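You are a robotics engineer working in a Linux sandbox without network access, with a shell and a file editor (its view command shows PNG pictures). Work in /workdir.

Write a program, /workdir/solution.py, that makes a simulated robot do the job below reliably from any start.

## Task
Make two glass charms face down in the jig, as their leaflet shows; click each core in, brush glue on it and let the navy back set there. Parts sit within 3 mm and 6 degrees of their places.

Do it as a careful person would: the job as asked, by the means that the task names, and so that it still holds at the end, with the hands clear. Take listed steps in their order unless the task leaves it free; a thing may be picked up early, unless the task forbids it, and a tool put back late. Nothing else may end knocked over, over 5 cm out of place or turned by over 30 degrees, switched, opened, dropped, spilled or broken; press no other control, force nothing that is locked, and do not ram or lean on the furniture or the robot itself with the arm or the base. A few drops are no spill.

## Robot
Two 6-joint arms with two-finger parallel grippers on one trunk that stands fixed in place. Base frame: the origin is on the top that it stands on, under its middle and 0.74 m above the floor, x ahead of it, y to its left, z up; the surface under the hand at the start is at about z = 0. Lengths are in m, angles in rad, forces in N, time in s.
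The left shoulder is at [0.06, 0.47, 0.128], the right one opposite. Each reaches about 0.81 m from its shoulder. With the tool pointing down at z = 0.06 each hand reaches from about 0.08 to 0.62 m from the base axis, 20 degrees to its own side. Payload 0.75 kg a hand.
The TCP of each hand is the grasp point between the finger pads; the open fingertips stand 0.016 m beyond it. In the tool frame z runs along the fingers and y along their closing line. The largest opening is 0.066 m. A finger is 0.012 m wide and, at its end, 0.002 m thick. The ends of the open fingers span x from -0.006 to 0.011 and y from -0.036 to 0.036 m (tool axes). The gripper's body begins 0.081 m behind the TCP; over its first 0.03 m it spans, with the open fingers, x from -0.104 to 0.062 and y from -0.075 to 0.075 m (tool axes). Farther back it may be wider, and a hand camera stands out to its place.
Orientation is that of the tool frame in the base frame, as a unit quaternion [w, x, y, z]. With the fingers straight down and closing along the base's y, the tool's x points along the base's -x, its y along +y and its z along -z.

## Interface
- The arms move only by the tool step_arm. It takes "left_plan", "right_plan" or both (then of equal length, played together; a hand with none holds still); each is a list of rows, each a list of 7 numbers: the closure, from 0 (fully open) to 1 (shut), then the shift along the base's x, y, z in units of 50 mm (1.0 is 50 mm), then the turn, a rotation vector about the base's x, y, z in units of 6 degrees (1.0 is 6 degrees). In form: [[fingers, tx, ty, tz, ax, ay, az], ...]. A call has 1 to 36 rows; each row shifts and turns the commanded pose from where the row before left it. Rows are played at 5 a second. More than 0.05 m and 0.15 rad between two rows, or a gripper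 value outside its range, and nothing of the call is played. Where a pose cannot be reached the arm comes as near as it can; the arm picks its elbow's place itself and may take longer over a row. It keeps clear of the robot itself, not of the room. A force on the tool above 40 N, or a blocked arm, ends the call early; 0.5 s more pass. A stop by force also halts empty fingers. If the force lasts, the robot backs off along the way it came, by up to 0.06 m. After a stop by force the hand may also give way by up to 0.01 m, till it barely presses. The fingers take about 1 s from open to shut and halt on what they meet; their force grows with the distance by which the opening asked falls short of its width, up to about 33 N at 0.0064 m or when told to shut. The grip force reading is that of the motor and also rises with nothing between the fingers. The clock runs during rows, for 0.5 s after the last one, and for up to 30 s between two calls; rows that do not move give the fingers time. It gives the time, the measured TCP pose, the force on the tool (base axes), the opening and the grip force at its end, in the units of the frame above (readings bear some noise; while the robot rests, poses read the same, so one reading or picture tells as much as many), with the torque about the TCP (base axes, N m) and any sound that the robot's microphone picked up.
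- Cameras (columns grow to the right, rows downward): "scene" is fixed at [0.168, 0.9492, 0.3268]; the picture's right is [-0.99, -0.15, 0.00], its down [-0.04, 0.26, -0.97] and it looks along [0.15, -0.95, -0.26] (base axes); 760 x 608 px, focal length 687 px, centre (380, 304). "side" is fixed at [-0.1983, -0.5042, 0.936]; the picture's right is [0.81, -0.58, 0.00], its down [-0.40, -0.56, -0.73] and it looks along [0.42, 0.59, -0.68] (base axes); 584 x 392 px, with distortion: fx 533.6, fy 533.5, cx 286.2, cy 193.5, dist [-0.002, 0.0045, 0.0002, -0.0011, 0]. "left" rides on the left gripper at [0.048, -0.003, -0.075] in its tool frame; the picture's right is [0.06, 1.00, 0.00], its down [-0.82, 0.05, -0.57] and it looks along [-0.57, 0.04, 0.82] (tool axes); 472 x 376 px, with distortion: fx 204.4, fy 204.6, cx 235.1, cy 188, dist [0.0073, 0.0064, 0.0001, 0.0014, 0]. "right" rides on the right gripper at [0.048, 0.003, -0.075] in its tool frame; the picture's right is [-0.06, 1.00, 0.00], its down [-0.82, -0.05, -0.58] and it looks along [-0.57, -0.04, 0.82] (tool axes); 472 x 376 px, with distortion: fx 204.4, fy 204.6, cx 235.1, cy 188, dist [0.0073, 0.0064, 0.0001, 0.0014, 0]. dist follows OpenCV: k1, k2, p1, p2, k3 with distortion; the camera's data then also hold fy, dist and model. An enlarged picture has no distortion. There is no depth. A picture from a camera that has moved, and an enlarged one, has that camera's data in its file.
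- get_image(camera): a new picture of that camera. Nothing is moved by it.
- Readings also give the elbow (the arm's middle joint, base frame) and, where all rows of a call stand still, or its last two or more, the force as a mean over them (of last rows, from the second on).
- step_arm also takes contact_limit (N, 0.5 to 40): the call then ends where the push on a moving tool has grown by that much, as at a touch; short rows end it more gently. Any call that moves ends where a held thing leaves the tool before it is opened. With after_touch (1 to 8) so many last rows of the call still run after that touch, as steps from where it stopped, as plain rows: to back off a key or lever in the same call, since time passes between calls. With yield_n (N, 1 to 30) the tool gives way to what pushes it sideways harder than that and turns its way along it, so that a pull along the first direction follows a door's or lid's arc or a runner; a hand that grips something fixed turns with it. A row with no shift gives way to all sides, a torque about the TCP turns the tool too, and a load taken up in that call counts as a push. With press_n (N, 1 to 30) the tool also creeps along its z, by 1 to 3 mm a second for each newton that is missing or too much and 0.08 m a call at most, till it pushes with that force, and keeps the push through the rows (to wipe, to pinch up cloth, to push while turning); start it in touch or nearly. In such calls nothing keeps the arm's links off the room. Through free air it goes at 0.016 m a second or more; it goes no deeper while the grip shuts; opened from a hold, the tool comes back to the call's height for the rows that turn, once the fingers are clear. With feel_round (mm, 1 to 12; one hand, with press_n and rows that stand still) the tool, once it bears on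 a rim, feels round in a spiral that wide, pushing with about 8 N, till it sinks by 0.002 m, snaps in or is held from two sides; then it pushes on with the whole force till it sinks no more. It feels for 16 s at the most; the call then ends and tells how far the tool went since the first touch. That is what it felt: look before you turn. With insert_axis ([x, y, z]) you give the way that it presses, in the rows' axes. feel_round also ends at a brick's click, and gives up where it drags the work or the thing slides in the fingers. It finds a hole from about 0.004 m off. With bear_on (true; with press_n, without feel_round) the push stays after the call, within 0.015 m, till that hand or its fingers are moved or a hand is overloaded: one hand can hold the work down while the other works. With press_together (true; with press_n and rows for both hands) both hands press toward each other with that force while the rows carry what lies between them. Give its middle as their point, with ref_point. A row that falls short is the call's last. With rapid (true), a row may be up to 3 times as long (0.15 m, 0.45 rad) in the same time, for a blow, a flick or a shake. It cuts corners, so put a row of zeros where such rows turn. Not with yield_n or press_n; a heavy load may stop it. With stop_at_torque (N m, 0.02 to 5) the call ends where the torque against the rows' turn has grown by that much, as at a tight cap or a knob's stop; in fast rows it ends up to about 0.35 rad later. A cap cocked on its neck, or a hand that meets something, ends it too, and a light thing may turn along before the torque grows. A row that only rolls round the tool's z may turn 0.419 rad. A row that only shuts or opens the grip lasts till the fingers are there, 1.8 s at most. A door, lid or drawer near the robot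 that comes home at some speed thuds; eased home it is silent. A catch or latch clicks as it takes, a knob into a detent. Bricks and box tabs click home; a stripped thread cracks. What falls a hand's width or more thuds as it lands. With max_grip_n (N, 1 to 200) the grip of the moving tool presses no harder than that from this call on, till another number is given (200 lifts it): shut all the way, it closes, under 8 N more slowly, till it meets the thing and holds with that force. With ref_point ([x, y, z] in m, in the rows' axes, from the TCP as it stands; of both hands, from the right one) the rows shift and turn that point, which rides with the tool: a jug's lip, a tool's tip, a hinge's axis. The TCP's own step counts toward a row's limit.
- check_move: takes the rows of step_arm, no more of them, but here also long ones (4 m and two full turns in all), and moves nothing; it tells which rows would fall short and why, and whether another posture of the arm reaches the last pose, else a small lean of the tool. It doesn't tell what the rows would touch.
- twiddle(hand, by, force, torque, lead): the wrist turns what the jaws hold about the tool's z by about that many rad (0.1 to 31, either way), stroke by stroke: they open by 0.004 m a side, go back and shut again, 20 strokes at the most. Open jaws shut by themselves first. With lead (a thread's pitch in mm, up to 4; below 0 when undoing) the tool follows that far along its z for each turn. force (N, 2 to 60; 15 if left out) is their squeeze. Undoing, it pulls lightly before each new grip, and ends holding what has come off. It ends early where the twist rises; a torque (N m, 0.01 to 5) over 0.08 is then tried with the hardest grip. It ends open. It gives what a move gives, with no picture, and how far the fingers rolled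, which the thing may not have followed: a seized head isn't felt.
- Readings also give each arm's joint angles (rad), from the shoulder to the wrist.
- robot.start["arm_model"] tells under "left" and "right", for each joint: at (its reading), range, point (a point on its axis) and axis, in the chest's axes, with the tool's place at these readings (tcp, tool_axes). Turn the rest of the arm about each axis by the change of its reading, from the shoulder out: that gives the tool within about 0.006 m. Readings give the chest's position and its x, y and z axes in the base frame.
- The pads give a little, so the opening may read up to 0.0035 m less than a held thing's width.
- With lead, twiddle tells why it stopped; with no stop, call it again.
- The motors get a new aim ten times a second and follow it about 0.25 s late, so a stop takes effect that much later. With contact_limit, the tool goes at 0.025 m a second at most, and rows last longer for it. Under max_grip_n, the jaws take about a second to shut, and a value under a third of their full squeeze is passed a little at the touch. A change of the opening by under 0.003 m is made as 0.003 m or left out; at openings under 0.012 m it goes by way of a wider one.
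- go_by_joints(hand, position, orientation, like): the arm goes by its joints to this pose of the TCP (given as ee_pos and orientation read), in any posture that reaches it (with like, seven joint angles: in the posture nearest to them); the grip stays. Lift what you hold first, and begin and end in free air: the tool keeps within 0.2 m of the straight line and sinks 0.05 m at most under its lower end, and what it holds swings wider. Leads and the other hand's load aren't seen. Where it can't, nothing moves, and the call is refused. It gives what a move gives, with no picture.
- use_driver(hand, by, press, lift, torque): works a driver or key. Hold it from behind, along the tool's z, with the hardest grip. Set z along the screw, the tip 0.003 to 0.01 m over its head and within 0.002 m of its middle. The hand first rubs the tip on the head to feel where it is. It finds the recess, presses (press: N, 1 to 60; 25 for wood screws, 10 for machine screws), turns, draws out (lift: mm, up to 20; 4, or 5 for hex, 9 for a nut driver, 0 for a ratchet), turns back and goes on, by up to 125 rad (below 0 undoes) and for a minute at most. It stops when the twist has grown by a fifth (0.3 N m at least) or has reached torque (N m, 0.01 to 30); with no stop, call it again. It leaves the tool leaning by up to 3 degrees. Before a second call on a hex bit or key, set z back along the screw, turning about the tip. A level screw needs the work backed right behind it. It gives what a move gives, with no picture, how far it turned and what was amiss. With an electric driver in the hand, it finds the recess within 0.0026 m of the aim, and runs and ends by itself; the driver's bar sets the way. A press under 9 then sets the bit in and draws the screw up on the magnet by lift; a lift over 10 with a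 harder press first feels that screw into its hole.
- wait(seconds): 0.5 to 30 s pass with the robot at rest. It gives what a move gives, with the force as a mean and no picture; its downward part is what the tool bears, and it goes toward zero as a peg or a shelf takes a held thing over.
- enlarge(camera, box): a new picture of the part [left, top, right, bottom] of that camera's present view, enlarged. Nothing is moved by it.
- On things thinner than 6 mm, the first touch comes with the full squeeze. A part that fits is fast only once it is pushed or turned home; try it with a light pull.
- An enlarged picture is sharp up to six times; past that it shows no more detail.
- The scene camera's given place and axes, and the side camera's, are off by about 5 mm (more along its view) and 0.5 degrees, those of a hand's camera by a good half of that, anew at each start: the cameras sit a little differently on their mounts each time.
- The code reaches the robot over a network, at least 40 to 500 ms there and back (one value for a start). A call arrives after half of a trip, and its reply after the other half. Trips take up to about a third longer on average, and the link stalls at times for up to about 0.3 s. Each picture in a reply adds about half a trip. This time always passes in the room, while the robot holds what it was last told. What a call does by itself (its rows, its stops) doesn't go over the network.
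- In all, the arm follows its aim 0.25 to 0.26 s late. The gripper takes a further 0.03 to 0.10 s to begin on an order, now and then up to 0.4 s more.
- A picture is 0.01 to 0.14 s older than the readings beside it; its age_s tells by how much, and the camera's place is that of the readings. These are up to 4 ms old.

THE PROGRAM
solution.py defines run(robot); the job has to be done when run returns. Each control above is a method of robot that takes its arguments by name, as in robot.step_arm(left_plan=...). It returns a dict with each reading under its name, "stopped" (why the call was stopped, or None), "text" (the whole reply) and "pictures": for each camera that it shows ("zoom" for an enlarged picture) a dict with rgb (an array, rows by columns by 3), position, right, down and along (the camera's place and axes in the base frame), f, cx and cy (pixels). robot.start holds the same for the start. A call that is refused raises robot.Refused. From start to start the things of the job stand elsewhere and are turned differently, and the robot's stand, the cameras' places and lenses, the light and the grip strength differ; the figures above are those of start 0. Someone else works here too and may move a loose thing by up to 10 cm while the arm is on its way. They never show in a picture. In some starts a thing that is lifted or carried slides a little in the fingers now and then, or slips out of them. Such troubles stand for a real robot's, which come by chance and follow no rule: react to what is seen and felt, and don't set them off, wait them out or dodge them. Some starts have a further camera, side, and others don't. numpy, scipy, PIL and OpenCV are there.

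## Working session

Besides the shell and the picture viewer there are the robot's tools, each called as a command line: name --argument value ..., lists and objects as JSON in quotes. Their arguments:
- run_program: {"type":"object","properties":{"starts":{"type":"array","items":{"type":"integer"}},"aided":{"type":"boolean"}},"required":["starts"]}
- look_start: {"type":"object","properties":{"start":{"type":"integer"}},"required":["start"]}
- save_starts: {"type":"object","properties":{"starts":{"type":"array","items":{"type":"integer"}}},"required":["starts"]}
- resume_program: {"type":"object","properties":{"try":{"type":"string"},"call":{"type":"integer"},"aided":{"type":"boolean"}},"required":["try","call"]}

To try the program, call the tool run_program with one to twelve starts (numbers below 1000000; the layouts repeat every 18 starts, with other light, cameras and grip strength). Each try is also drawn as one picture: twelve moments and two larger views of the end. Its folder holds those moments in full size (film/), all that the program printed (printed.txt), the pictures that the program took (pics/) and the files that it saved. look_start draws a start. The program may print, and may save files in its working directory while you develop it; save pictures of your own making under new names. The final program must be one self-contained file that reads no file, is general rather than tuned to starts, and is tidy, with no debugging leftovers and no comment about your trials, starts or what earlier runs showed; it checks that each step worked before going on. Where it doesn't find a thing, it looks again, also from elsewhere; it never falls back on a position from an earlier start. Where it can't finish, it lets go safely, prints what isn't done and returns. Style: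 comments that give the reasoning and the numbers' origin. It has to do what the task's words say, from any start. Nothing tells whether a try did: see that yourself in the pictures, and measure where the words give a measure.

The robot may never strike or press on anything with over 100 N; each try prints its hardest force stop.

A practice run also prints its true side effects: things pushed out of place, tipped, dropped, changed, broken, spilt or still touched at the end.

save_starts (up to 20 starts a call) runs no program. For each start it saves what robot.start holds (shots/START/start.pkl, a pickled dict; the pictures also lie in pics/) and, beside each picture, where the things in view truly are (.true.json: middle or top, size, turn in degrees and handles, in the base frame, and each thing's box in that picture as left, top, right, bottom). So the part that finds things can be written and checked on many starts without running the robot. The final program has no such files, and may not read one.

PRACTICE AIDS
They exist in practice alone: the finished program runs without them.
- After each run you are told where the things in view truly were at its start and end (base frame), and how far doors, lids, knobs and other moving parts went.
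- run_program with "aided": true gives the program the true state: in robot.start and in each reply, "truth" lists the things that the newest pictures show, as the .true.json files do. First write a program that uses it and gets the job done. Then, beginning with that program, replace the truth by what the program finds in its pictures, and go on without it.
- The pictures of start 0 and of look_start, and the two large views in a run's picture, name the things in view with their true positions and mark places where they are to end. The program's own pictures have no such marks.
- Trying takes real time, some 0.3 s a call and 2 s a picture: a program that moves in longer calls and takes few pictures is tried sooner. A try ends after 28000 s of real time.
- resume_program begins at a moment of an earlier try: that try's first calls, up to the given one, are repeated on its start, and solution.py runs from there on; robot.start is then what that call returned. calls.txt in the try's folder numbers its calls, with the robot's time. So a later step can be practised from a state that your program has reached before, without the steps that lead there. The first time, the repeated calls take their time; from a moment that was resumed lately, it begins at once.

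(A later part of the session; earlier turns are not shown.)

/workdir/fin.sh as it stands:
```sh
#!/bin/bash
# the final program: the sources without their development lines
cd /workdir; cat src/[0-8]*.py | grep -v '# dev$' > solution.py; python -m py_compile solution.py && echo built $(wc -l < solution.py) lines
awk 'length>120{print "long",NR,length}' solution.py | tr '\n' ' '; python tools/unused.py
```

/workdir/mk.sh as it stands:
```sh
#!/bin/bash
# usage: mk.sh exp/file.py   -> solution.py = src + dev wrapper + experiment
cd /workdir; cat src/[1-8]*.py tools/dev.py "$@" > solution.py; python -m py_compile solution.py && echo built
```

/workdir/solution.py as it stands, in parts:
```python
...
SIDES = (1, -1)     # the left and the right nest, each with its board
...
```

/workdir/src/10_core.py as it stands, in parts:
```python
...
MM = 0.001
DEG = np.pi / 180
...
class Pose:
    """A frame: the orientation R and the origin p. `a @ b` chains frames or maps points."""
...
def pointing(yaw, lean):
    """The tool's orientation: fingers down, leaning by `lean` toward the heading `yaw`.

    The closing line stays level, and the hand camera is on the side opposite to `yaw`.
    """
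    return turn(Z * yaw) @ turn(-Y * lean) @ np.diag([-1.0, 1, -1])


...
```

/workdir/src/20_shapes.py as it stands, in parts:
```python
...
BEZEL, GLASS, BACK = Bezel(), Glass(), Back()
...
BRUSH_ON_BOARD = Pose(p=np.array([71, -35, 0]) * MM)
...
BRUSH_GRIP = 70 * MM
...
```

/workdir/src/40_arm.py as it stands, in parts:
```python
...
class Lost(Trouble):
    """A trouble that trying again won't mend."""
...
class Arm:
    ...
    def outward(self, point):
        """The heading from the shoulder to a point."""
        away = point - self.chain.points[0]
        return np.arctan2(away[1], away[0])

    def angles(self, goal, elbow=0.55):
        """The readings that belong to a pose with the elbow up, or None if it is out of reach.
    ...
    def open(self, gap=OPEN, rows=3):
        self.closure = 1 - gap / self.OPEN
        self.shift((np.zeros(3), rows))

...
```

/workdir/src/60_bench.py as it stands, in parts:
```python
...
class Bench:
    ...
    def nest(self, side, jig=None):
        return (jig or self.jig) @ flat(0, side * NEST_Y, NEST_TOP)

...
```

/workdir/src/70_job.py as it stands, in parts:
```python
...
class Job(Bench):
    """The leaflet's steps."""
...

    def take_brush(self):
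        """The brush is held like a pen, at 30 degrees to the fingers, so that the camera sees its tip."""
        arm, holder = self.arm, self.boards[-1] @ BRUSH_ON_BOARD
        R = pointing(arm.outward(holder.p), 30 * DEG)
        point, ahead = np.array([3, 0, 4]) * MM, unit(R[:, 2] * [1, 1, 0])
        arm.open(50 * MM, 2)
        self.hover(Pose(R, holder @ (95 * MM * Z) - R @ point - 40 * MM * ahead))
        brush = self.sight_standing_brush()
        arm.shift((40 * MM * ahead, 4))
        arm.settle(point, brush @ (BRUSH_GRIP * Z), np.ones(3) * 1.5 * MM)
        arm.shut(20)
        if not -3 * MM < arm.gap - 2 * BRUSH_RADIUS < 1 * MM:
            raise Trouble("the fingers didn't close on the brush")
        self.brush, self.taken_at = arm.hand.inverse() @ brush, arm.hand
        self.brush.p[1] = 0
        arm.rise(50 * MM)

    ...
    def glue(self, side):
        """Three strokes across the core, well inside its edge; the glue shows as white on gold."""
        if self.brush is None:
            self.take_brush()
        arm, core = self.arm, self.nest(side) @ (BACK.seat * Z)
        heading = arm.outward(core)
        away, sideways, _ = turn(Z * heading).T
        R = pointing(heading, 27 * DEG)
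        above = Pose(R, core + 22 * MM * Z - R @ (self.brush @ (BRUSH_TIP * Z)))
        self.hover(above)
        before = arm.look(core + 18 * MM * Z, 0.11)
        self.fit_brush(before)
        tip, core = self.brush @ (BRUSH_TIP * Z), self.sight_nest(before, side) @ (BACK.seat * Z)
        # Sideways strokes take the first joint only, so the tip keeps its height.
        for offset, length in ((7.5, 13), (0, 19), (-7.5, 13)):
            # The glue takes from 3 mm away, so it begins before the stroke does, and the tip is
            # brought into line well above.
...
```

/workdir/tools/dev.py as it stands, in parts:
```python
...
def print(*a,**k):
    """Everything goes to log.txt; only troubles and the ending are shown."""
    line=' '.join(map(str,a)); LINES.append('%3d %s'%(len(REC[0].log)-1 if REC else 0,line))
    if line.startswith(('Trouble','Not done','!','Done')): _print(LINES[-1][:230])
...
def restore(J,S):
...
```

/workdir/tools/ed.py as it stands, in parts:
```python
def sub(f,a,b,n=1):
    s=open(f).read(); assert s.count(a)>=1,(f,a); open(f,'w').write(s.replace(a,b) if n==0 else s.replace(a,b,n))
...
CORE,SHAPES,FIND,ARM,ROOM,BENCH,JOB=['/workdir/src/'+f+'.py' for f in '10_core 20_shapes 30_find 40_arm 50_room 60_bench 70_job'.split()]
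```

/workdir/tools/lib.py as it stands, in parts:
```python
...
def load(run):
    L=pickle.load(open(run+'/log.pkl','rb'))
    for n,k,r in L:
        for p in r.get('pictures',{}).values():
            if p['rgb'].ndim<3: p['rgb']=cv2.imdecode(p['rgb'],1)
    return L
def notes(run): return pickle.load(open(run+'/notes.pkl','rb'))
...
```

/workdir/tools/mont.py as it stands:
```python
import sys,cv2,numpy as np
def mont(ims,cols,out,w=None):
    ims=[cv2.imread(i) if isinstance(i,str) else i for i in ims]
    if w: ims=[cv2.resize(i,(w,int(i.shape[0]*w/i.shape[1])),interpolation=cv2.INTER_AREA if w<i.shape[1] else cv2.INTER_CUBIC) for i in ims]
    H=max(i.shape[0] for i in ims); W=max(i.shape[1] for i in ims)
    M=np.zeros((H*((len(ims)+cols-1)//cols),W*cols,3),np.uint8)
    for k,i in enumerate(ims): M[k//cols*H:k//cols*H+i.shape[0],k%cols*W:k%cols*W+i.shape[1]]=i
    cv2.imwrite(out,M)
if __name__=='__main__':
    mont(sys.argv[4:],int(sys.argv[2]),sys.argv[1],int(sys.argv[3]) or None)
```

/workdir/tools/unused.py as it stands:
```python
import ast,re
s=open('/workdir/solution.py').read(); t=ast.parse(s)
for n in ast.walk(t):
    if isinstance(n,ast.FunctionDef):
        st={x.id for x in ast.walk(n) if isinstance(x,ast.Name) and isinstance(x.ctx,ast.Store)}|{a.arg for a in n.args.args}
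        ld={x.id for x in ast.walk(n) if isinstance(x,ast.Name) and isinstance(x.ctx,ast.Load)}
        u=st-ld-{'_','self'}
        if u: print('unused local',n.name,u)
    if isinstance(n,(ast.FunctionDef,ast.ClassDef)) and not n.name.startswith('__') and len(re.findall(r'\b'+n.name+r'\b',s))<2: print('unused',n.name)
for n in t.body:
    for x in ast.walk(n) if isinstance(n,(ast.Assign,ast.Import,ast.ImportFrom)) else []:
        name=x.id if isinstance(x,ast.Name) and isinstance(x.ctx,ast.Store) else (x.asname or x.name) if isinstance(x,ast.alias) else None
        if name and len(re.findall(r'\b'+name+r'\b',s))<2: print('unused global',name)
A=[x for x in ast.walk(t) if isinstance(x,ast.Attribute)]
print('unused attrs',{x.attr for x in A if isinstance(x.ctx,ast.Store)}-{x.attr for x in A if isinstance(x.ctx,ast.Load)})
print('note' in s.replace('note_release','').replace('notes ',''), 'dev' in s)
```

```bash
cd /workdir && cat > tools/reach.py <<'EOF'
from lib import *
# brush place in each dev run and the elbow angle at the poses that take_brush needs, by lean
seen={}
for run in sorted(glob.glob('runs/*/notes.pkl')):
    name=run.split('/')[1]; s=int(name.split('start')[1])
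    if int(name[:3])<40 or s in seen: continue
    try:
        N=notes('runs/'+name)
        if not any(n[0]=='state' for n in N): continue
        L=pickle.load(open('runs/'+name+'/log.pkl','rb'))
        S=[n[1] for n in N if n[0]=='state'][0]
        class R_: start=L[0][2]
        R_.start['pictures']['left']['rgb']=np.zeros((376,472,3))
        J=Job(R_); restore(J,S)
    except Exception as e: print(name,'x',repr(e)[:80]); continue
    seen[s]=1; a=J.arm; B=(J.boards[-1]@BRUSH_ON_BOARD).p
    out=[]
    for lean in (30,35,40,45,50):
        R=pointing(a.outward(B),lean*DEG); pt=np.array([3,0,4])*MM
        e=[]
        for z in (0.070,0.130):
            q=a.angles(Pose(R,np.r_[B[:2],z]-R@pt),-1)
            e.append('--' if q is None else '%.2f'%(q[2]))
        out.append(' '.join(e))
    print(s%18,s,B[:2]*1e3,round(np.linalg.norm((B-a.chain.points[0])[:2]),3),' | '.join(out))
EOF
python tools/reach.py | sort -n
```

```text
0 18 [485.59 -86.53] 0.701 -- -- | 0.55 -- | 0.78 0.60 | 0.93 0.81 | 1.05 0.96
0 36 [485.51 -86.51] 0.7 -- -- | 0.55 -- | 0.78 0.60 | 0.93 0.81 | 1.05 0.95
1 1 [426.01 -75.85] 0.657 0.88 0.71 | 1.03 0.90 | 1.15 1.04 | 1.26 1.16 | 1.34 1.27
1 19 [424.86 -75.64] 0.657 0.89 0.71 | 1.03 0.90 | 1.16 1.05 | 1.26 1.17 | 1.35 1.27
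1 37 [425.56 -76.02] 0.657 0.88 0.71 | 1.03 0.90 | 1.15 1.05 | 1.26 1.17 | 1.35 1.27
2 20 [441.92 -37.85] 0.635 1.06 0.93 | 1.19 1.07 | 1.29 1.20 | 1.39 1.30 | -- 1.40
2 38 [442.35 -38.67] 0.636 1.06 0.92 | 1.18 1.07 | 1.29 1.19 | 1.38 1.30 | -- 1.39
3 21 [373.2 -46.7] 0.604 1.28 1.16 | 1.38 1.28 | 1.47 1.38 | 1.55 1.47 | -- 1.56
3 39 [372.86 -46.64] 0.604 1.28 1.16 | 1.38 1.28 | 1.47 1.38 | 1.56 1.48 | -- 1.56
4 22 [457.86 -60.42] 0.663 0.82 0.63 | 0.98 0.84 | 1.11 1.00 | 1.22 1.13 | 1.31 1.23
4 4 [457.61 -60.36] 0.663 0.83 0.63 | 0.98 0.85 | 1.11 1.00 | 1.22 1.13 | 1.31 1.23
4 40 [457.68 -59.85] 0.662 0.83 0.64 | 0.99 0.85 | 1.11 1.00 | 1.22 1.13 | 1.31 1.23
5 23 [376.37 -85.54] 0.639 1.04 0.90 | 1.17 1.05 | 1.27 1.18 | 1.37 1.28 | 1.45 1.38
5 41 [376.19 -84.87] 0.639 1.04 0.90 | 1.17 1.05 | 1.28 1.18 | 1.37 1.28 | 1.45 1.38
6 24 [324.3  -70.03] 0.601 1.30 1.19 | 1.40 1.30 | 1.49 1.40 | 1.57 1.50 | -- 1.58
6 42 [325.26 -66.4 ] 0.598 1.31 1.20 | 1.41 1.31 | 1.50 1.41 | 1.58 1.50 | -- 1.58
6 6 [325.45 -67.17] 0.599 1.31 1.20 | 1.41 1.31 | 1.50 1.41 | 1.58 1.50 | -- 1.59
7 25 [323.8  -92.16] 0.621 1.17 1.04 | 1.28 1.17 | 1.38 1.28 | 1.46 1.38 | -- 1.47
7 43 [325.71 -91.59] 0.621 1.17 1.04 | 1.28 1.17 | 1.38 1.29 | 1.47 1.39 | -- 1.47
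7 7 [325.28 -91.82] 0.621 1.17 1.04 | 1.28 1.17 | 1.38 1.29 | 1.47 1.39 | -- 1.47
8 26 [369.1  -71.13] 0.623 1.15 1.02 | 1.26 1.15 | 1.36 1.27 | 1.45 1.37 | -- 1.45
8 44 [370.39 -70.66] 0.623 1.14 1.02 | 1.26 1.15 | 1.36 1.26 | 1.45 1.36 | -- 1.45
9 27 [386.24 -61.32] 0.624 1.16 1.03 | 1.27 1.17 | 1.37 1.28 | 1.46 1.38 | -- 1.47
9 45 [386.84 -60.98] 0.624 1.16 1.03 | 1.27 1.16 | 1.37 1.28 | 1.46 1.38 | -- 1.47
10 10 [384.85 -84.74] 0.643 1.01 0.86 | 1.14 1.02 | 1.25 1.15 | 1.35 1.26 | -- 1.36
10 28 [384.82 -84.58] 0.643 1.01 0.87 | 1.14 1.02 | 1.25 1.15 | 1.35 1.26 | -- 1.36
10 46 [384.8  -84.44] 0.643 1.02 0.87 | 1.15 1.03 | 1.26 1.16 | 1.35 1.27 | -- 1.36
11 11 [393.23 -94.29] 0.655 0.90 0.73 | 1.05 0.92 | 1.17 1.06 | 1.27 1.18 | 1.36 1.28
11 29 [394.56 -94.13] 0.656 0.90 0.73 | 1.05 0.92 | 1.17 1.06 | 1.27 1.18 | 1.36 1.28
11 47 [394.78 -93.9 ] 0.656 0.90 0.73 | 1.05 0.92 | 1.17 1.06 | 1.27 1.18 | 1.36 1.28
12 12 [407.97 -90.44] 0.66 0.87 0.69 | 1.02 0.88 | 1.14 1.03 | 1.25 1.16 | 1.34 1.26
12 30 [408.4  -90.42] 0.66 0.87 0.68 | 1.02 0.88 | 1.14 1.03 | 1.25 1.16 | 1.34 1.26
12 48 [408.16 -91.16] 0.66 0.86 0.67 | 1.01 0.88 | 1.14 1.03 | 1.24 1.15 | 1.33 1.26
13 31 [271.95 -72.03] 0.582 1.41 1.30 | 1.50 1.40 | 1.59 1.50 | 1.66 1.59 | -- 1.66
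13 49 [272.63 -71.84] 0.582 1.40 1.30 | 1.50 1.40 | 1.58 1.50 | 1.66 1.58 | -- 1.66
14 32 [349.61 -79.55] 0.621 1.16 1.04 | 1.28 1.17 | 1.38 1.28 | 1.46 1.38 | -- 1.47
14 50 [349.02 -78.89] 0.62 1.17 1.04 | 1.28 1.17 | 1.38 1.29 | 1.47 1.38 | -- 1.47
15 51 [382.44 -78.73] 0.636 1.06 0.93 | 1.19 1.07 | 1.29 1.20 | 1.39 1.30 | -- 1.40
16 16 [394.3  -88.29] 0.651 0.95 0.79 | 1.08 0.96 | 1.20 1.10 | 1.30 1.21 | -- 1.31
16 34 [394.23 -88.77] 0.651 0.94 0.78 | 1.08 0.95 | 1.20 1.09 | 1.30 1.21 | -- 1.31
16 52 [394.53 -88.99] 0.651 0.94 0.78 | 1.08 0.95 | 1.20 1.09 | 1.30 1.21 | -- 1.31
17 35 [428.07 -78.95] 0.661 0.85 0.67 | 1.01 0.87 | 1.13 1.02 | 1.24 1.15 | 1.33 1.25
17 53 [428.3  -79.01] 0.661 0.86 0.67 | 1.01 0.88 | 1.14 1.03 | 1.24 1.15 | 1.33 1.26
```

```bash
cd /workdir && cat > tools/reach2.py <<'EOF'
from lib import *
seen={}
for run in sorted(glob.glob('runs/*/notes.pkl')):
    name=run.split('/')[1]; s=int(name.split('start')[1])
    if int(name[:3])<40 or s%18 in seen: continue
    try:
        N=notes('runs/'+name)
        if not any(n[0]=='state' for n in N): continue
        L=pickle.load(open('runs/'+name+'/log.pkl','rb'))
        S=[n[1] for n in N if n[0]=='state'][0]
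        class R_: start=L[0][2]
        R_.start['pictures']['left']['rgb']=np.zeros((376,472,3))
        J=Job(R_); restore(J,S)
    except Exception as e: print(name,'x',repr(e)[:80]); continue
    seen[s%18]=1; a=J.arm
    out=[]
    for side in SIDES:
        core=J.nest(side)@(BACK.seat*Z)
        e=[]
        for lean in (22,27,32,37,42):
            R=pointing(a.outward(core),lean*DEG)
            q=a.angles(Pose(R,core+57*MM*Z),-1)
            e.append(' -- ' if q is None else '%.2f'%(q[4]))
        out.append('%.2f: '%np.linalg.norm((core-a.chain.points[0])[:2])+' '.join(e))
    print(s%18,' | '.join(out))
EOF
python tools/reach2.py | sort -n; grep -h "^ *[0-9]* board" runs/0[4-7]*/log.txt | awk '{print}' | tr -d '[]' | awk '{d=sqrt($4*$4+$5*$5); if(d>8) print}' | head -20; grep -l "brush" runs/*/printed.txt | head -20
```

```text
0 0.39: 0.66 0.54 0.41 0.28  --  | 0.45: 0.72 0.59 0.46 0.32  -- 
1 0.35: 0.61 0.49 0.37  --   --  | 0.42: 0.65 0.53 0.40 0.26  -- 
2 0.35: 0.60 0.48 0.35  --   --  | 0.40: 0.63 0.50 0.38  --   -- 
3 0.35: 0.60 0.49 0.36  --   --  | 0.41: 0.64 0.52 0.39 0.26  -- 
4 0.39: 0.64 0.52 0.39 0.26  --  | 0.45: 0.70 0.57 0.44 0.30  -- 
5 0.36: 0.65 0.53 0.41 0.28  --  | 0.42: 0.70 0.57 0.44 0.31  -- 
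6 0.36: 0.66 0.54 0.41 0.29  --  | 0.42: 0.70 0.58 0.45 0.31  -- 
7 0.35: 0.60 0.48 0.36  --   --  | 0.41: 0.64 0.51 0.38 0.25  -- 
8 0.38: 0.63 0.51 0.38 0.25  --  | 0.44: 0.69 0.56 0.43 0.29  -- 
9 0.35: 0.64 0.52 0.39 0.26  --  | 0.42: 0.68 0.55 0.42 0.29  -- 
10 0.35: 0.59 0.47 0.35  --   --  | 0.41: 0.63 0.50 0.37  --   -- 
11 0.36: 0.67 0.55 0.42 0.29  --  | 0.42: 0.71 0.59 0.46 0.32  -- 
12 0.35: 0.62 0.51 0.38 0.25  --  | 0.42: 0.67 0.54 0.41 0.28  -- 
13 0.35: 0.63 0.52 0.39 0.26  --  | 0.42: 0.68 0.55 0.42 0.29  -- 
14 0.35: 0.62 0.50 0.37  --   --  | 0.42: 0.66 0.53 0.40 0.27  -- 
15 0.35: 0.61 0.49 0.37  --   --  | 0.41: 0.65 0.52 0.40 0.26  -- 
16 0.35: 0.61 0.49 0.37  --   --  | 0.42: 0.65 0.52 0.39 0.26  -- 
17 0.35: 0.64 0.52 0.39 0.27  --  | 0.42: 0.68 0.55 0.42 0.29  -- 
runs/021_start15/printed.txt
runs/023_start15/printed.txt
runs/024_start15/printed.txt
runs/077_start54/printed.txt
```

```bash
cd /workdir && cat tools/drops.py; python tools/drops.py 2>&1 | tail -50; cat tools/ed.py
```

```text
from lib import *
# usage: drops.py runs... : each slip with the time since the grip, the move, the hand's place and how the part landed
held_time=0; lifts=0
for run in sys.argv[1:]:
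    run=run.replace('runs/','')
    try: log,m,jig,V=setup(run)
    except Exception: continue
    H=lambda r:m.hand(m.chain.refined(read_pose(r,'left'),np.array(r['left_joint angles'])[m.chain.used]))
    grip=None; prev=None; L=open('runs/'+run+'/log.txt').read().split('\n')
    for i,(n,k,r) in enumerate(log):
        if 'left_ee_pos' not in r: continue
        if 'max_grip_n' in k and r['left_finger_gap']>.01: grip=(i,r['time'],k['max_grip_n']); lifts+=1
        elif grip and 'left the tool' in (r.get('stopped') or ''):
            name=[l.split()[1:3] for l in L if l.split()[1:2] in(['bezel'],['glass'],['picture'],['core'],['back']) and l.split()[2] in('1','-1') and int(l.split()[0])<i][-1]
            key={'bezel':'brass','core':'inked','back':'navy'}.get(name[0],name[0]); p=H(r)@FINGERTIPS; out=''
            for n2,k2,r2 in log[i+1:i+30]:
                T=[t for t in r2.get('truth',[]) if t['name'].startswith(key) and r2.get('pictures') and np.linalg.norm((np.array(t['centre'])-p)[:2])<.16]
                if T: out=' '.join('(%d,%d z%d t%d)'%(*np.array(t['centre'])*1e3,t['tilt']) for t in T); break
            print(run[4:],i,*name,'F',grip[2],'after %.0f s'%(r['time']-grip[1]),r['stopped'][11:17],'of',len(k['left_plan']),'from',((H(prev)@FINGERTIPS)*1e3).round(),'to',(p*1e3).round(),'jig',(jig.p[:2]*1e3).round(),out)
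            held_time+=r['time']-grip[1]; grip=None
        elif grip and k.get('left_plan') and k['left_plan'][0][0]<1: held_time+=r['time']-grip[1]; grip=None
        prev=r
print(lifts,round(held_time))
0 0
def sub(f,a,b,n=1):
    s=open(f).read(); assert s.count(a)>=1,(f,a); open(f,'w').write(s.replace(a,b) if n==0 else s.replace(a,b,n))
def between(f,a,b,new):
    s=open(f).read(); i=s.index(a); j=s.index(b,i) if b else len(s); open(f,'w').write(s[:i]+new+s[j:])
CORE,SHAPES,FIND,ARM,ROOM,BENCH,JOB=['/workdir/src/'+f+'.py' for f in '10_core 20_shapes 30_find 40_arm 50_room 60_bench 70_job'.split()]
```

```bash
cd /workdir && cp -r src src_bak4 && cat > tools/e_brush.py <<'EOF'
from ed import *
sub(JOB,'''    def take_brush(self):
        """The brush is held like a pen, at 30 degrees to the fingers, so that the camera sees its tip."""
        arm, holder = self.arm, self.boards[-1] @ BRUSH_ON_BOARD
        R = pointing(arm.outward(holder.p), 30 * DEG)
        point, ahead''','''    def pen_hold(self, holder):
        """The brush is held like a pen, at 30 degrees to the fingers, so that the camera sees its tip.

        For a far holder the fingers lean more, till the arm can draw the brush out with its elbow well bent.
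        """
        for lean in np.arange(30, 66, 5) * DEG:
            R = pointing(self.arm.outward(holder.p), lean)
            if all(self.arm.angles(Pose(R, holder @ ((BRUSH_GRIP + lift) * Z)), 0.7) is not None for lift in (0, 0.07)):
                return R
        raise Lost("the brush is out of reach")

    def take_brush(self):
        arm, holder = self.arm, self.boards[-1] @ BRUSH_ON_BOARD
        R = self.pen_hold(holder)
        print("  brush lean", round(180 - Pose(R).slant / DEG))  # dev
        point, ahead''')
sub(JOB,'''            R = pointing(arm.outward(holder.p), 30 * DEG)
            for _ in range(3):''','''            R = self.pen_hold(holder)
            for _ in range(3):''')
sub(JOB,'''        R = pointing(heading, 27 * DEG)
''','''        R = pointing(heading, 27 * DEG)     # with more lean the wrist would be nearly straight here
''')
EOF
python tools/e_brush.py && cat exp/all.py && ./mk.sh exp/all.py
```

```text
def experiment(robot):
    J=Job(robot); J.carry_out(); print('! time',round(J.arm.reply['time']))
built
```

run_program --starts '[54,72,58,71]' --aided true

```text
start 54: the program ran to its end; ended at 1208 s after 417 calls; force stops 0; side effects: none; picture: runs/079_start54/film.png
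truly, at the start (base frame, m): brass bezel middle [0.447, 0.153, 0.004], turned 99.0 degrees; glass cabochon middle [0.224, 0.382, 0.018], turned -82.0 degrees; picture disc middle [0.313, 0.324, 0.019], turned -82.0 degrees; navy card back middle [0.384, 0.333, 0.019], turned -82.0 degrees; brass bezel middle [0.192, 0.097, 0.004], turned 159.0 degrees; glass cabochon middle [0.33, -0.083, 0.018], turned -93.0 degrees; picture disc middle [0.413, -0.017, 0.019], turned -93.0 degrees; navy card back middle [0.485, -0.02, 0.019], turned -93.0 degrees; inked core middle [0.303, 0.393, 0.02], turned -82.0 degrees; inked core middle [0.41, -0.087, 0.02], turned -93.0 degrees; album page middle [0.425, -0.463, 0.017], turned -90.0 degrees; album page middle [0.425, -0.551, 0.017], turned -90.0 degrees; album front cover middle [0.425, -0.375, 0.018], turned -90.0 degrees; page board middle [0.425, -0.375, 0.008], turned -90.0 degrees; nut board middle [0.295, -0.525, 0.004], turned -90.0 degrees; album back cover middle [0.285, -0.375, 0.012], turned -90.0 degrees
truly, at the end (base frame, m): brass bezel middle [0.344, 0.2, 0.024], turned -89.0 degrees; glass cabochon middle [0.335, 0.2, 0.02], turned -90.0 degrees; picture disc middle [0.335, 0.2, 0.024], turned -89.0 degrees; navy card back middle [0.334, 0.2, 0.028], turned -90.0 degrees; brass bezel middle [0.345, 0.121, 0.024], turned -90.0 degrees; glass cabochon middle [0.335, 0.12, 0.02], turned -96.0 degrees; picture disc middle [0.335, 0.12, 0.024], turned -96.0 degrees; navy card back middle [0.334, 0.122, 0.028], turned -90.0 degrees; inked core middle [0.335, 0.2, 0.026], turned -90.0 degrees; inked core middle [0.335, 0.121, 0.026], turned -90.0 degrees; album page middle [0.425, -0.463, 0.017], turned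 -90.0 degrees; album page middle [0.425, -0.551, 0.017], turned -90.0 degrees; album front cover middle [0.425, -0.375, 0.018], turned -90.0 degrees; page board middle [0.425, -0.375, 0.008], turned -90.0 degrees; nut board middle [0.295, -0.525, 0.004], turned -90.0 degrees; left layer board middle [0.303, 0.358, 0.009], turned -82.0 degrees
159 Trouble: the hand doesn't come to rest at its place.
417 Done: both charms are made.
417 ! time 1116

start 72: the program ran to its end; ended at 1125 s after 391 calls; force stops 0; side effects: none; picture: runs/079_start72/film.png
truly, at the start (base frame, m): brass bezel middle [0.447, 0.154, 0.004], turned 99.0 degrees; glass cabochon middle [0.224, 0.382, 0.018], turned -82.0 degrees; picture disc middle [0.313, 0.324, 0.019], turned -82.0 degrees; navy card back middle [0.384, 0.333, 0.019], turned -82.0 degrees; brass bezel middle [0.192, 0.097, 0.004], turned 159.0 degrees; glass cabochon middle [0.33, -0.083, 0.018], turned -93.0 degrees; picture disc middle [0.413, -0.017, 0.019], turned -93.0 degrees; navy card back middle [0.485, -0.02, 0.019], turned -93.0 degrees; inked core middle [0.303, 0.393, 0.02], turned -82.0 degrees; inked core middle [0.41, -0.087, 0.02], turned -93.0 degrees; brush glue middle [0.475, -0.09, 0.068], turned -93.0 degrees; right layer board middle [0.407, -0.052, 0.022], turned -93.0 degrees; spine strap middle [0.285, -0.199, 0.021], turned -90.0 degrees; sample charm middle [0.377, 0.403, 0.014], turned -82.0 degrees; left layer board middle [0.303, 0.358, 0.009], turned -82.0 degrees; trim board middle [0.285, -0.225, 0.008], turned -90.0 degrees
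truly, at the end (base frame, m): brass bezel middle [0.344, 0.199, 0.024], turned -93.0 degrees; glass cabochon middle [0.335, 0.2, 0.02], turned -90.0 degrees; picture disc middle [0.335, 0.199, 0.024], turned -90.0 degrees; navy card back middle [0.334, 0.199, 0.028], turned -89.0 degrees; brass bezel middle [0.345, 0.121, 0.024], turned -89.0 degrees; glass cabochon middle [0.335, 0.121, 0.02], turned -94.0 degrees; picture disc middle [0.335, 0.12, 0.024], turned -90.0 degrees; navy card back middle [0.335, 0.122, 0.028], turned -88.0 degrees; inked core middle [0.335, 0.2, 0.026], turned -90.0 degrees; inked core middle [0.335, 0.121, 0.026], turned -95.0 degrees; left layer board middle [0.303, 0.358, 0.009], turned -82.0 degrees; album front cover middle [0.425, -0.375, 0.018], turned -90.0 degrees; album back cover middle [0.285, -0.375, 0.012], turned -90.0 degrees; album page middle [0.425, -0.463, 0.017], turned -90.0 degrees; page board middle [0.425, -0.375, 0.008], turned -90.0 degrees; sample charm middle [0.376, 0.403, 0.014], turned -82.0 degrees
391 Done: both charms are made.
391 ! time 1032

start 58: the program ran to its end; ended at 1206 s after 405 calls; force stops 0; side effects: none; picture: runs/079_start58/film.png
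truly, at the start (base frame, m): brass bezel middle [0.219, 0.258, 0.006], turned 138.0 degrees; glass cabochon middle [0.237, 0.388, 0.018], turned -72.0 degrees; picture disc middle [0.335, 0.345, 0.019], turned -72.0 degrees; navy card back middle [0.403, 0.367, 0.019], turned -72.0 degrees; brass bezel middle [0.441, 0.119, 0.004], turned -45.0 degrees; glass cabochon middle [0.311, -0.063, 0.018], turned -89.0 degrees; picture disc middle [0.39, 0.009, 0.019], turned -89.0 degrees; navy card back middle [0.462, 0.01, 0.019], turned -89.0 degrees; inked core middle [0.314, 0.412, 0.02], turned -72.0 degrees; inked core middle [0.391, -0.061, 0.02], turned -89.0 degrees; album page middle [0.425, -0.463, 0.017], turned -90.0 degrees; album page middle [0.425, -0.551, 0.017], turned -90.0 degrees; album front cover middle [0.425, -0.375, 0.018], turned -90.0 degrees; page board middle [0.425, -0.375, 0.008], turned -90.0 degrees; nut board middle [0.295, -0.525, 0.004], turned -90.0 degrees; album back cover middle [0.285, -0.375, 0.012], turned -90.0 degrees
truly, at the end (base frame, m): brass bezel middle [0.344, 0.2, 0.024], turned -88.0 degrees; glass cabochon middle [0.335, 0.199, 0.02], turned -89.0 degrees; picture disc middle [0.335, 0.2, 0.024], turned -89.0 degrees; navy card back middle [0.335, 0.2, 0.028], turned -89.0 degrees; brass bezel middle [0.344, 0.119, 0.024], turned -90.0 degrees; picture disc middle [0.335, 0.12, 0.024], turned -89.0 degrees; navy card back middle [0.334, 0.12, 0.028], turned -90.0 degrees; inked core middle [0.335, 0.199, 0.026], turned -89.0 degrees; inked core middle [0.335, 0.119, 0.026], turned -91.0 degrees; album page middle [0.425, -0.463, 0.017], turned -90.0 degrees; album page middle [0.425, -0.551, 0.017], turned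 -90.0 degrees; album front cover middle [0.425, -0.375, 0.018], turned -90.0 degrees; page board middle [0.425, -0.375, 0.008], turned -90.0 degrees; nut board middle [0.295, -0.525, 0.004], turned -90.0 degrees; album back cover middle [0.285, -0.375, 0.012], turned -90.0 degrees; album leaflet middle [0.609, -0.375, 0.133], turned -90.0 degrees
405 Done: both charms are made.
405 ! time 1114

start 71: the program ran to its end; ended at 1160 s after 403 calls; force stops 0; side effects: none; picture: runs/079_start71/film.png
truly, at the start (base frame, m): brass bezel middle [0.403, 0.135, 0.004], turned -157.0 degrees; glass cabochon middle [0.208, 0.437, 0.018], turned -81.0 degrees; picture disc middle [0.298, 0.381, 0.019], turned -81.0 degrees; navy card back middle [0.369, 0.393, 0.019], turned -81.0 degrees; brass bezel middle [0.118, 0.194, 0.004], turned 43.0 degrees; glass cabochon middle [0.268, -0.091, 0.018], turned -88.0 degrees; picture disc middle [0.345, -0.018, 0.019], turned -88.0 degrees; navy card back middle [0.417, -0.016, 0.019], turned -88.0 degrees; inked core middle [0.287, 0.45, 0.02], turned -81.0 degrees; inked core middle [0.348, -0.088, 0.02], turned -88.0 degrees; album page middle [0.375, -0.463, 0.017], turned -90.0 degrees; album page middle [0.375, -0.551, 0.017], turned -90.0 degrees; album front cover middle [0.375, -0.375, 0.018], turned -90.0 degrees; album leaflet middle [0.559, -0.375, 0.133], turned -90.0 degrees; page board middle [0.375, -0.375, 0.008], turned -90.0 degrees; nut board middle [0.245, -0.525, 0.004], turned -90.0 degrees
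truly, at the end (base frame, m): brass bezel middle [0.294, 0.12, 0.024], turned -91.0 degrees; glass cabochon middle [0.285, 0.2, 0.02], turned -90.0 degrees; picture disc middle [0.285, 0.2, 0.024], turned -91.0 degrees; navy card back middle [0.285, 0.2, 0.028], turned -91.0 degrees; brass bezel middle [0.294, 0.2, 0.024], turned -90.0 degrees; glass cabochon middle [0.284, 0.12, 0.02], turned -90.0 degrees; picture disc middle [0.284, 0.12, 0.024], turned -90.0 degrees; navy card back middle [0.285, 0.121, 0.028], turned -90.0 degrees; inked core middle [0.285, 0.201, 0.026], turned -92.0 degrees; inked core middle [0.284, 0.12, 0.026], turned -90.0 degrees; album page middle [0.375, -0.463, 0.017], turned -90.0 degrees; album page middle [0.375, -0.551, 0.017], turned -90.0 degrees; album front cover middle [0.375, -0.375, 0.018], turned -90.0 degrees; album leaflet middle [0.559, -0.375, 0.133], turned -90.0 degrees; page board middle [0.375, -0.375, 0.008], turned -90.0 degrees; nut board middle [0.245, -0.525, 0.004], turned -90.0 degrees
403 Done: both charms are made.
403 ! time 1068
```

```bash
cd /workdir && ./fin.sh && for s in 54 72 58 71; do echo == $s; grep -n "brush\|holder\|standing\|glued\|stroke" runs/079_start$s/log.txt | cut -c1-110; done
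```

```text
built 2172 lines
unused local board_outline {'eye'}
unused local rim_outline {'eye'}
unused local outline {'eye'}
unused attrs set()
False False
== 54
85:293   brush lean 45
86:298   holder [ 0.3   0.1  -0.97] 0.92
87:298   standing 0.94 1
88:307   brush tip moved [-0.19  0.25 -0.43] 0.87
90:312    stroke [  0.26 -11.71   0.3 ]
91:319    stroke [-8.48 -8.54  0.14]
92:326    stroke [-12.15  -1.62   0.01]
93:330   glued 0.41
94:334   brush tip moved [0.66 0.45 0.54] 0.83
96:339    stroke [ -2.4  -11.01  -0.6 ]
97:347    stroke [-8.99 -5.85 -0.29]
98:355    stroke [-11.03   1.1   -0.36]
99:359   glued 0.14
100:363   holder [-0.14  0.16 -0.54] 1.0
101:363   brush tip moved [-0.42 -0.72  0.36] 0.87
102:369   holder [ 0.71 -0.16 -0.98] 0.95
103:369   standing 0.85 3
== 72
84:265   brush lean 45
85:270   holder [-0.11 -0.53 -0.52] 0.92
86:270   standing 0.89 1
87:279   brush tip moved [ 0.41  0.68 -0.1 ] 0.89
89:284    stroke [  0.05 -10.87  -0.42]
90:290    stroke [-9.03 -8.75 -0.18]
91:296    stroke [-11.99  -0.75   0.37]
92:300   glued 0.24
93:304   brush tip moved [ 0.4  -0.45  0.75] 0.92
95:309    stroke [ -2.58 -10.62  -0.76]
96:316    stroke [-9.4  -6.47  0.14]
97:323    stroke [-12.23   0.41  -0.67]
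98:327   glued 0.16
99:331   holder [-0.63 -0.25 -0.26] 1.0
100:331   brush tip moved [-0.4  -0.17 -0.16] 0.91
101:338   holder [-0.35  0.35 -0.26] 0.96
102:338   standing 0.94 3
== 58
84:266   brush lean 35
85:271   holder [ 0.45 -0.27 -0.8 ] 0.92
86:271   standing 0.83 1
87:281   brush tip moved [ 0.96 -0.02  0.  ] 0.84
89:286    stroke [ -1.   -11.02   0.44]
90:292    stroke [-7.08 -7.17  0.09]
91:299    stroke [-12.14  -1.2   -0.2 ]
92:303   glued 0.17
93:307   brush tip moved [ 0.25 -0.41  0.07] 0.88
95:312    stroke [ -2.94 -10.55  -1.03]
96:320    stroke [-8.48 -6.33  0.55]
97:327    stroke [-11.26   1.36  -0.03]
98:331   glued 0.18
99:335   holder [-0.07  0.23 -0.49] 0.94
100:335   brush tip moved [-0.32  0.41  0.32] 0.88
101:341   holder [ 0.35 -0.47 -0.62] 0.92
102:341   standing 0.85 3
== 71
84:274   brush lean 35
85:279   holder [ 0.11 -0.29 -0.69] 0.92
86:279   standing 0.86 1
87:288   brush tip moved [-0.4  -0.01 -0.41] 0.81
89:293    stroke [ -2.3  -11.26  -0.06]
90:300    stroke [-9.37 -8.48  0.12]
91:306    stroke [-11.93  -0.61   0.48]
92:310   glued 0.3
93:314   brush tip moved [-0.06  0.48  0.33] 0.85
95:319    stroke [ -3.82 -12.03   0.21]
96:326    stroke [-10.96  -5.71   0.27]
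97:333    stroke [-10.85   2.44  -0.14]
98:337   glued 0.37
99:341   holder [-0.77 -0.57 -0.34] 0.93
100:341   brush tip moved [ 0.   -0.29 -0.11] 0.83
101:347   holder [-0.48 -1.76 -0.73] 0.93
102:347   standing 0.91 1
```

```bash
cd /workdir && sed -n 1,140p runs/079_start54/log.txt | cut -c1-170 | awk '$1>=125 && $1<=260'; echo; cat runs/079_start72/log.txt | cut -c1-170 | awk '$1>=120 && $1<=265'
```

```text
126    nest [-0.11 -0.21 -0.09] 0.92 [-0.14  0.08] 0.91
126    in bezel 0.99 0.99
126    inspect tab 0 0 TRUE bra(344,200 y-89 t0 z28) gla(335,200 y-90 t0 z23)
126    disc at [-0.09 -0.14  0.  ] 0
126    tab 1
130 glass -1 [0.14 0.39 0.94] 1.0 yaw -54 lean 20
137    pick [ 0.04 -0.28  0.74]
143    held [0.31 0.02 0.11] -0.0 0.83
143    nest [-0.31  0.33  0.48] 0.99 [-0.31 -0.5 ] 0.87
159 Trouble: the hand doesn't come to rest at its place.
163    held [-0.34  0.16  0.21] 1.1 0.76
163    nest [0.04 0.45 0.3 ] 0.99 [-0.34  0.13] 0.89
166    held [ 0.22  0.21 -0.34] 1.5 0.79
166    nest [-0.03  0.68  0.52] 0.98 [-0.35  0.14] 0.92
172    lay [ -0.16  -0.48 -10.72]
177    nest [-0.21  0.3   0.22] 0.93 [-0.22  0.01] 0.95
177    in bezel 0.9 0.9
177    inspect tab 0 0 TRUE bra(344,120 y-91 t0 z28) gla(334,120 y-96 t0 z23)
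177    disc at [-0.2   0.04  0.  ] 0
177    tab 0
181 picture 1 [-0.46 -0.09  1.55] 1.0 yaw -36 lean 0
185    pick [-0.08  0.07  0.5 ]
191    held [-0.    0.14  0.97] -0.2 0.94
191    nest [ 0.11 -0.03  0.23] 0.78 [-0.24  0.09] 0.98
194    lay [  0.26  -0.28 -12.5 ]
199    nest [ 0.13 -0.02  0.13] 0.92 [-0.13  0.  ] 0.82
199    in bezel 0.94 0.94
199    inspect tab 0 0 TRUE bra(344,200 y-89 t0 z28) gla(335,200 y-90 t0 z23) pic(335,200 y-89 t0 z24)
199    disc at [0.1  0.29 0.  ] 0
199    tab 1
203 picture -1 [-0.09  0.78  0.54] 1.0 yaw -54 lean 15
212    pick [ 0.23  0.65 -0.33]
218    held [-1.8   0.33  0.69] 1.4 0.85
218    nest [0.05 0.24 0.32] 0.94 [-0.2   0.03] 0.91
221    lay [  0.33  -0.2  -12.82]
226    nest [-0.14  0.22  0.15] 0.94 [-0.24 -0.02] 0.81
226    in bezel 0.9 0.9
226    inspect tab 0 0 TRUE bra(344,120 y-91 t0 z28) gla(334,120 y-96 t0 z23) pic(334,120 y-97 t0 z24)
226    disc at [-0.27  0.05  0.  ] 0
226    tab -1
230 core 1 [-0.13 -0.16  1.34] 0.97 yaw -36 lean 0
233    pick [0.32 1.02 0.02]
239    held [ 0.19 -0.12  0.41] -1.6 0.95
239    nest [ 0.1  -0.15  0.33] 0.72 [-0.26  0.14] 0.93
245    lay [  0.06  -0.1  -10.14]
250    nest [0.03 0.01 0.2 ] 0.92 [-0.12  0.03] 0.82
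250    in bezel 0.75 0.75
250    inspect tab 0 0 TRUE bra(344,200 y-89 t0 z28) gla(335,200 y-90 t0 z23) pic(335,200 y-89 t0 z24) ink(335,200 y-90 t0 z29)
250    disc at [0.29 0.35 0.  ] 0
250    tab 1
258   click 18 [ 0.21 -0.57 -1.27]

122 glass -1 [-0.35  0.17  1.41] 1.0 yaw -54 lean 20
131    pick [0.16 0.43 0.05]
137    held [-2.44 -0.21  0.82] -2.1 0.67
137    nest [-0.34  0.41  0.72] 0.94 [-0.19 -0.2 ] 0.87
140    held [-2.04 -0.28  0.28] -2.1 0.69
140    nest [-0.29  0.33  0.52] 0.91 [-0.27 -0.17] 0.88
143    held [-2.15 -0.18  0.71] -1.7 0.73
143    nest [-0.57  0.31  0.6 ] 0.99 [-0.14 -0.25] 0.95
147    lay [ -0.11   0.3  -12.46]
152    nest [-0.29  0.1   0.41] 0.96 [ 0.32 -0.17] 0.97
152    in bezel 0.86 0.86
152    inspect tab 0 0 TRUE bra(345,120 y-89 t0 z28) gla(335,120 y-94 t0 z23)
152    disc at [ 0.21 -0.19  0.  ] 0
152    tab 2
156 picture 1 [-0.8  -0.32  1.14] 1.0 yaw -36 lean 0
159    pick [-0.61  0.46 -0.17]
165    held [ 0.27 -0.11  0.25] 0.4 0.91
165    nest [-0.02  0.    0.25] 0.72 [ 0.34 -0.64] 0.9
171    lay [  0.06   0.22 -11.7 ]
176    nest [-0.13 -0.06  0.09] 0.93 [ 0.4  -0.74] 0.9
176    in bezel 1.0 1.0
176    inspect tab 0 0 TRUE bra(345,199 y-93 t0 z28) gla(335,199 y-90 t0 z23) pic(335,199 y-90 t0 z24)
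176    disc at [ 0.17 -0.27  0.  ] 0
176    tab -3
180 picture -1 [-0.39  0.11  0.95] 1.0 yaw -54 lean 15
184    pick [0.45 0.24 0.04]
190    held [ 0.23 -0.16  0.87] -0.6 0.9
190    nest [-0.56  0.47  0.52] 0.93 [ 0.41 -0.18] 0.83
193    lay [ -0.15   0.24 -15.84]
198    nest [-0.12  0.13  0.25] 0.94 [ 0.34 -0.19] 0.79
198    in bezel 0.94 0.94
198    inspect tab 0 0 TRUE bra(345,120 y-89 t0 z28) gla(335,120 y-94 t0 z23) pic(335,120 y-90 t0 z24)
198    disc at [-0.1  -0.26  0.  ] 0
198    tab 2
202 core 1 [-0.34 -0.37  1.22] 0.97 yaw -36 lean 0
205    pick [ 0.1   0.44 -0.05]
211    held [ 0.05 -0.12 -0.13] -1.0 0.94
211    nest [-0.   -0.15  0.64] 0.77 [ 0.35 -0.63] 0.95
215    lay [ -0.21  -0.03 -11.58]
220    nest [-0.24  0.    0.3 ] 0.93 [ 0.44 -0.74] 0.94
220    in bezel 0.95 0.95
220    inspect tab 0 0 TRUE bra(345,199 y-93 t0 z28) gla(335,199 y-90 t0 z23) pic(335,199 y-90 t0 z24) ink(335,199 y-90 t0 z29)
220    disc at [-0.06  0.03  0.  ] 0
220    tab -3
228   click 18 [-0.43 -1.05 -1.28]
234 core -1 [-0.08  0.08  1.13] 0.93 yaw -54 lean 30
243    pick [-0.32  0.06 -0.39]
249    held [-0.7  -0.18  1.12] -0.1 0.98
249    nest [-0.51  0.58  0.52] 0.9 [ 0.44 -0.14] 0.95
253    lay [  0.15  -0.43 -13.28]
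258    nest [-0.3   0.18  0.33] 0.93 [0.37 0.59] 0.9
258    in bezel 0.97 0.97
258    inspect tab 0 0 TRUE bra(345,121 y-88 t0 z28) gla(335,121 y-94 t0 z23) pic(335,121 y-90 t0 z24) ink(335,121 y-95 t0 z29)
258    disc at [-0.07 -0.17  0.  ] 0
258    tab 2
264   click 5 [ 1.11 -0.71 -1.2 ]
265   brush lean 45
```

```bash
cd /workdir && cat tools/endyaw.py; python - <<'EOF'
import pickle
L=pickle.load(open('/workdir/runs/079_start54/log.pkl','rb'))
print([t for t in L[130][2]['truth']][:2])
EOF
ls -d runs/0[5-7]*/ | wc -l; ls runs/*/log.pkl | sed 's/runs\///; s/\/log.pkl//' | awk -F_ '$1>=45{a[$1]=a[$1]" "$2} END{for(k in a) print k,a[k]}' | sed 's/start//g' | sort; sed -n 1,40p src/20_shapes.py; grep -n "class Part\|class Disc" -A32 src/20_shapes.py | head -90
```

```text
from lib import *
# the last true turn of each part on each nest, against -90
for run in sys.argv[1:]:
    log=load(run); out={}
    for n,k,r in log:
        for t in r.get('truth',[]) or []:
            for s,y in((1,.2),(-1,.12)):
                if t['name'][:3] in('bra','gla','pic','ink','nav') and t['tilt']<3 and .019<t['centre'][2]<.03 and not hasattr(t,'x'):
                    out.setdefault('all',[]).append((t['name'][:3],t['centre'],t['yaw']))
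    A=out['all']; bez=[c for n,c,y in A if n=='gla'][-40:]; ys=sorted({round(c[1],2) for c in bez})
    lo,hi=min(ys),max(ys); res=[]
    for n in('bra','gla','pic','ink','nav'):
        for y0 in(hi,lo):
            m=[y for nn,c,y in A if nn==n and abs(c[1]-y0)<.012 and abs(c[0]-bez[-1][0])<.02]
            res.append('%+4d'%((m[-1]+90+180)%360-180) if m else '   .')
        res.append(n+' ')
    print(run[5:],' '.join(res),'drops',open(run+'/log.txt').read().count('has left the fingers'))
[{'name': 'brass bezel', 'centre': [0.344, 0.2, 0.024], 'size': [0.043, 0.062, 0.008], 'yaw': -89.0, 'tilt': 0, 'foot_top_z': [0.02, 0.028]}, {'name': 'glass cabochon', 'centre': [0.335, 0.2, 0.02], 'size': [0.038, 0.038, 0.007], 'yaw': -90.0, 'tilt': 0, 'foot_top_z': [0.016, 0.023]}]
80
045  11
046  11
047  1 10 11 12 16 4 6 7
048  12
049  7
050  7
051  12
052  16 4 6 7
053  4
054  4
055  18 19 20 21 22 23 24 25 26 27 28 29
056  20
057  27
058  18
059  20
060  30 31 32 33 34 35 36 37 38 39 40 41
061  36
062  42 43 44 45 46 47 48 49 50 51 52 53
063  53
064  53
065  53
066  52
067  52
068  52
069  52
070  52
071  52
072  52
073  52
074  52
075  52
076  51
079  54 58 71 72


# ---------------------------------------------------------------- shapes
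# Lengths are measured from pictures of the things, in mm.

LIGHTER = np.ones(3)

# A finger's inner face in the tool frame, y counted outward from half the opening: a point
# 25 mm up its back, the two corners of its tip, and a point 25 mm up its front.
FINGER = np.array([[13.4, 13.0, -10.1], [8.6, -0.1, 14.9], [-1.35, -0.1, 15.05], [-10.25, 2.3, -9.95]]) * MM
FINGER_END = 1.8 * MM    # thickness of the tip
PAD_CORNER, PAD_WIDTH = np.array([9.3, 0, 15.8]) * MM, 11 * MM    # the corner on the camera's side
FINGERTIPS = PAD_CORNER - PAD_WIDTH / 2 * X                       # the middle of their ends

NEST_Y = 40 * MM         # the nests' middles along the jig
NEST_TOP = 20 * MM
BOARD_TOP = 8 * MM
BOARD_BORDER, TABLE_BORDER = 4.6 * MM, 6.6 * MM     # the wood round a board's mat and round the grey top


def finger_corners(side, gap):
    return (FINGER + Y * gap / 2) * [1, side, 1]


def grip_point(lean, height):
    """The middle of the pads at this height over their lowest corner, in the tool frame."""
    back = min(height / max(np.sin(abs(lean)), 1e-6), PAD_WIDTH) / 2
    up = (height - back * np.sin(abs(lean))) / np.cos(lean)
    return PAD_CORNER - [back if lean >= 0 else PAD_WIDTH - back, 0, up]


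def finger_points(gap):
    """Points on the fingers' last 25 mm, in the tool frame."""
    half = gap / 2 / MM
    rings = [(15.8, -1.7, 9.5, 2), (11, -3.5, 10, 4.2), (5, -5.5, 11, 7), (-10, -10.5, 13.5, 13)]
    return np.array([(x, side * (half + y), z) for z, front, back, thick in rings for side in (-1, 1)
                     for x in np.linspace(front, back, 4) for y in (0, thick)]) * MM


# The gripper's body (from the robot's description and pictures): the fingers' roots, the rail
109:class Part:
110-    """A kind of round part. Its frame is in the middle of its wall's foot.
111-
112-    `seat` is the frame's height over the nest when the part is in place, and `stand` its place
113-    on the left board; the right board is the mirror image. `to_brass` is the change of colour
114-    from its face to the bezel around it.
115-    """
116-    dome, contrast = 0.0, 0.2
117-    force = 4                 # a card buckles under a hard grip
118-
119-    def __init__(self, name, radius, height, seat, stand=(0, 0, 0), to_brass=0):
120-        self.name, self.radius, self.height, self.seat = name, radius * MM, height * MM, seat * MM
121-        self.stand, self.face = np.array(stand) * MM, circle(self.radius, self.height, to_brass, 96)
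122-        self.points = self.radius * spokes(24) + self.height * Z
123-
124-    def place(self, side):
125-        return self.stand * [1, side, 1]
126-
127-    def outline(self, eye):
128-        """The far half of the top edge and the near half of the foot."""
129-        top, foot = circle(self.radius, self.height, 0), circle(self.radius, 0, 0)
130-        return top[top.facing(eye) < 0] + foot[foot.facing(eye) > 0]
131-
132-    def in_bezel(self, pose):
133-        """Its outline in a bezel's frame, less what the bezel's wall hides."""
134-        face = self.face.placed(pose)
135-        return lambda eye: face[(face.points[:, 2] > BEZEL_HEIGHT)
136-                                | (passing(face.points, eye, BEZEL_HEIGHT) < BEZEL_MOUTH - 0.3 * MM)]
137-
138-
139-class Bezel(Part):
140-    """The brass ring. Its x axis runs along its tab."""
141-    force = 12
```

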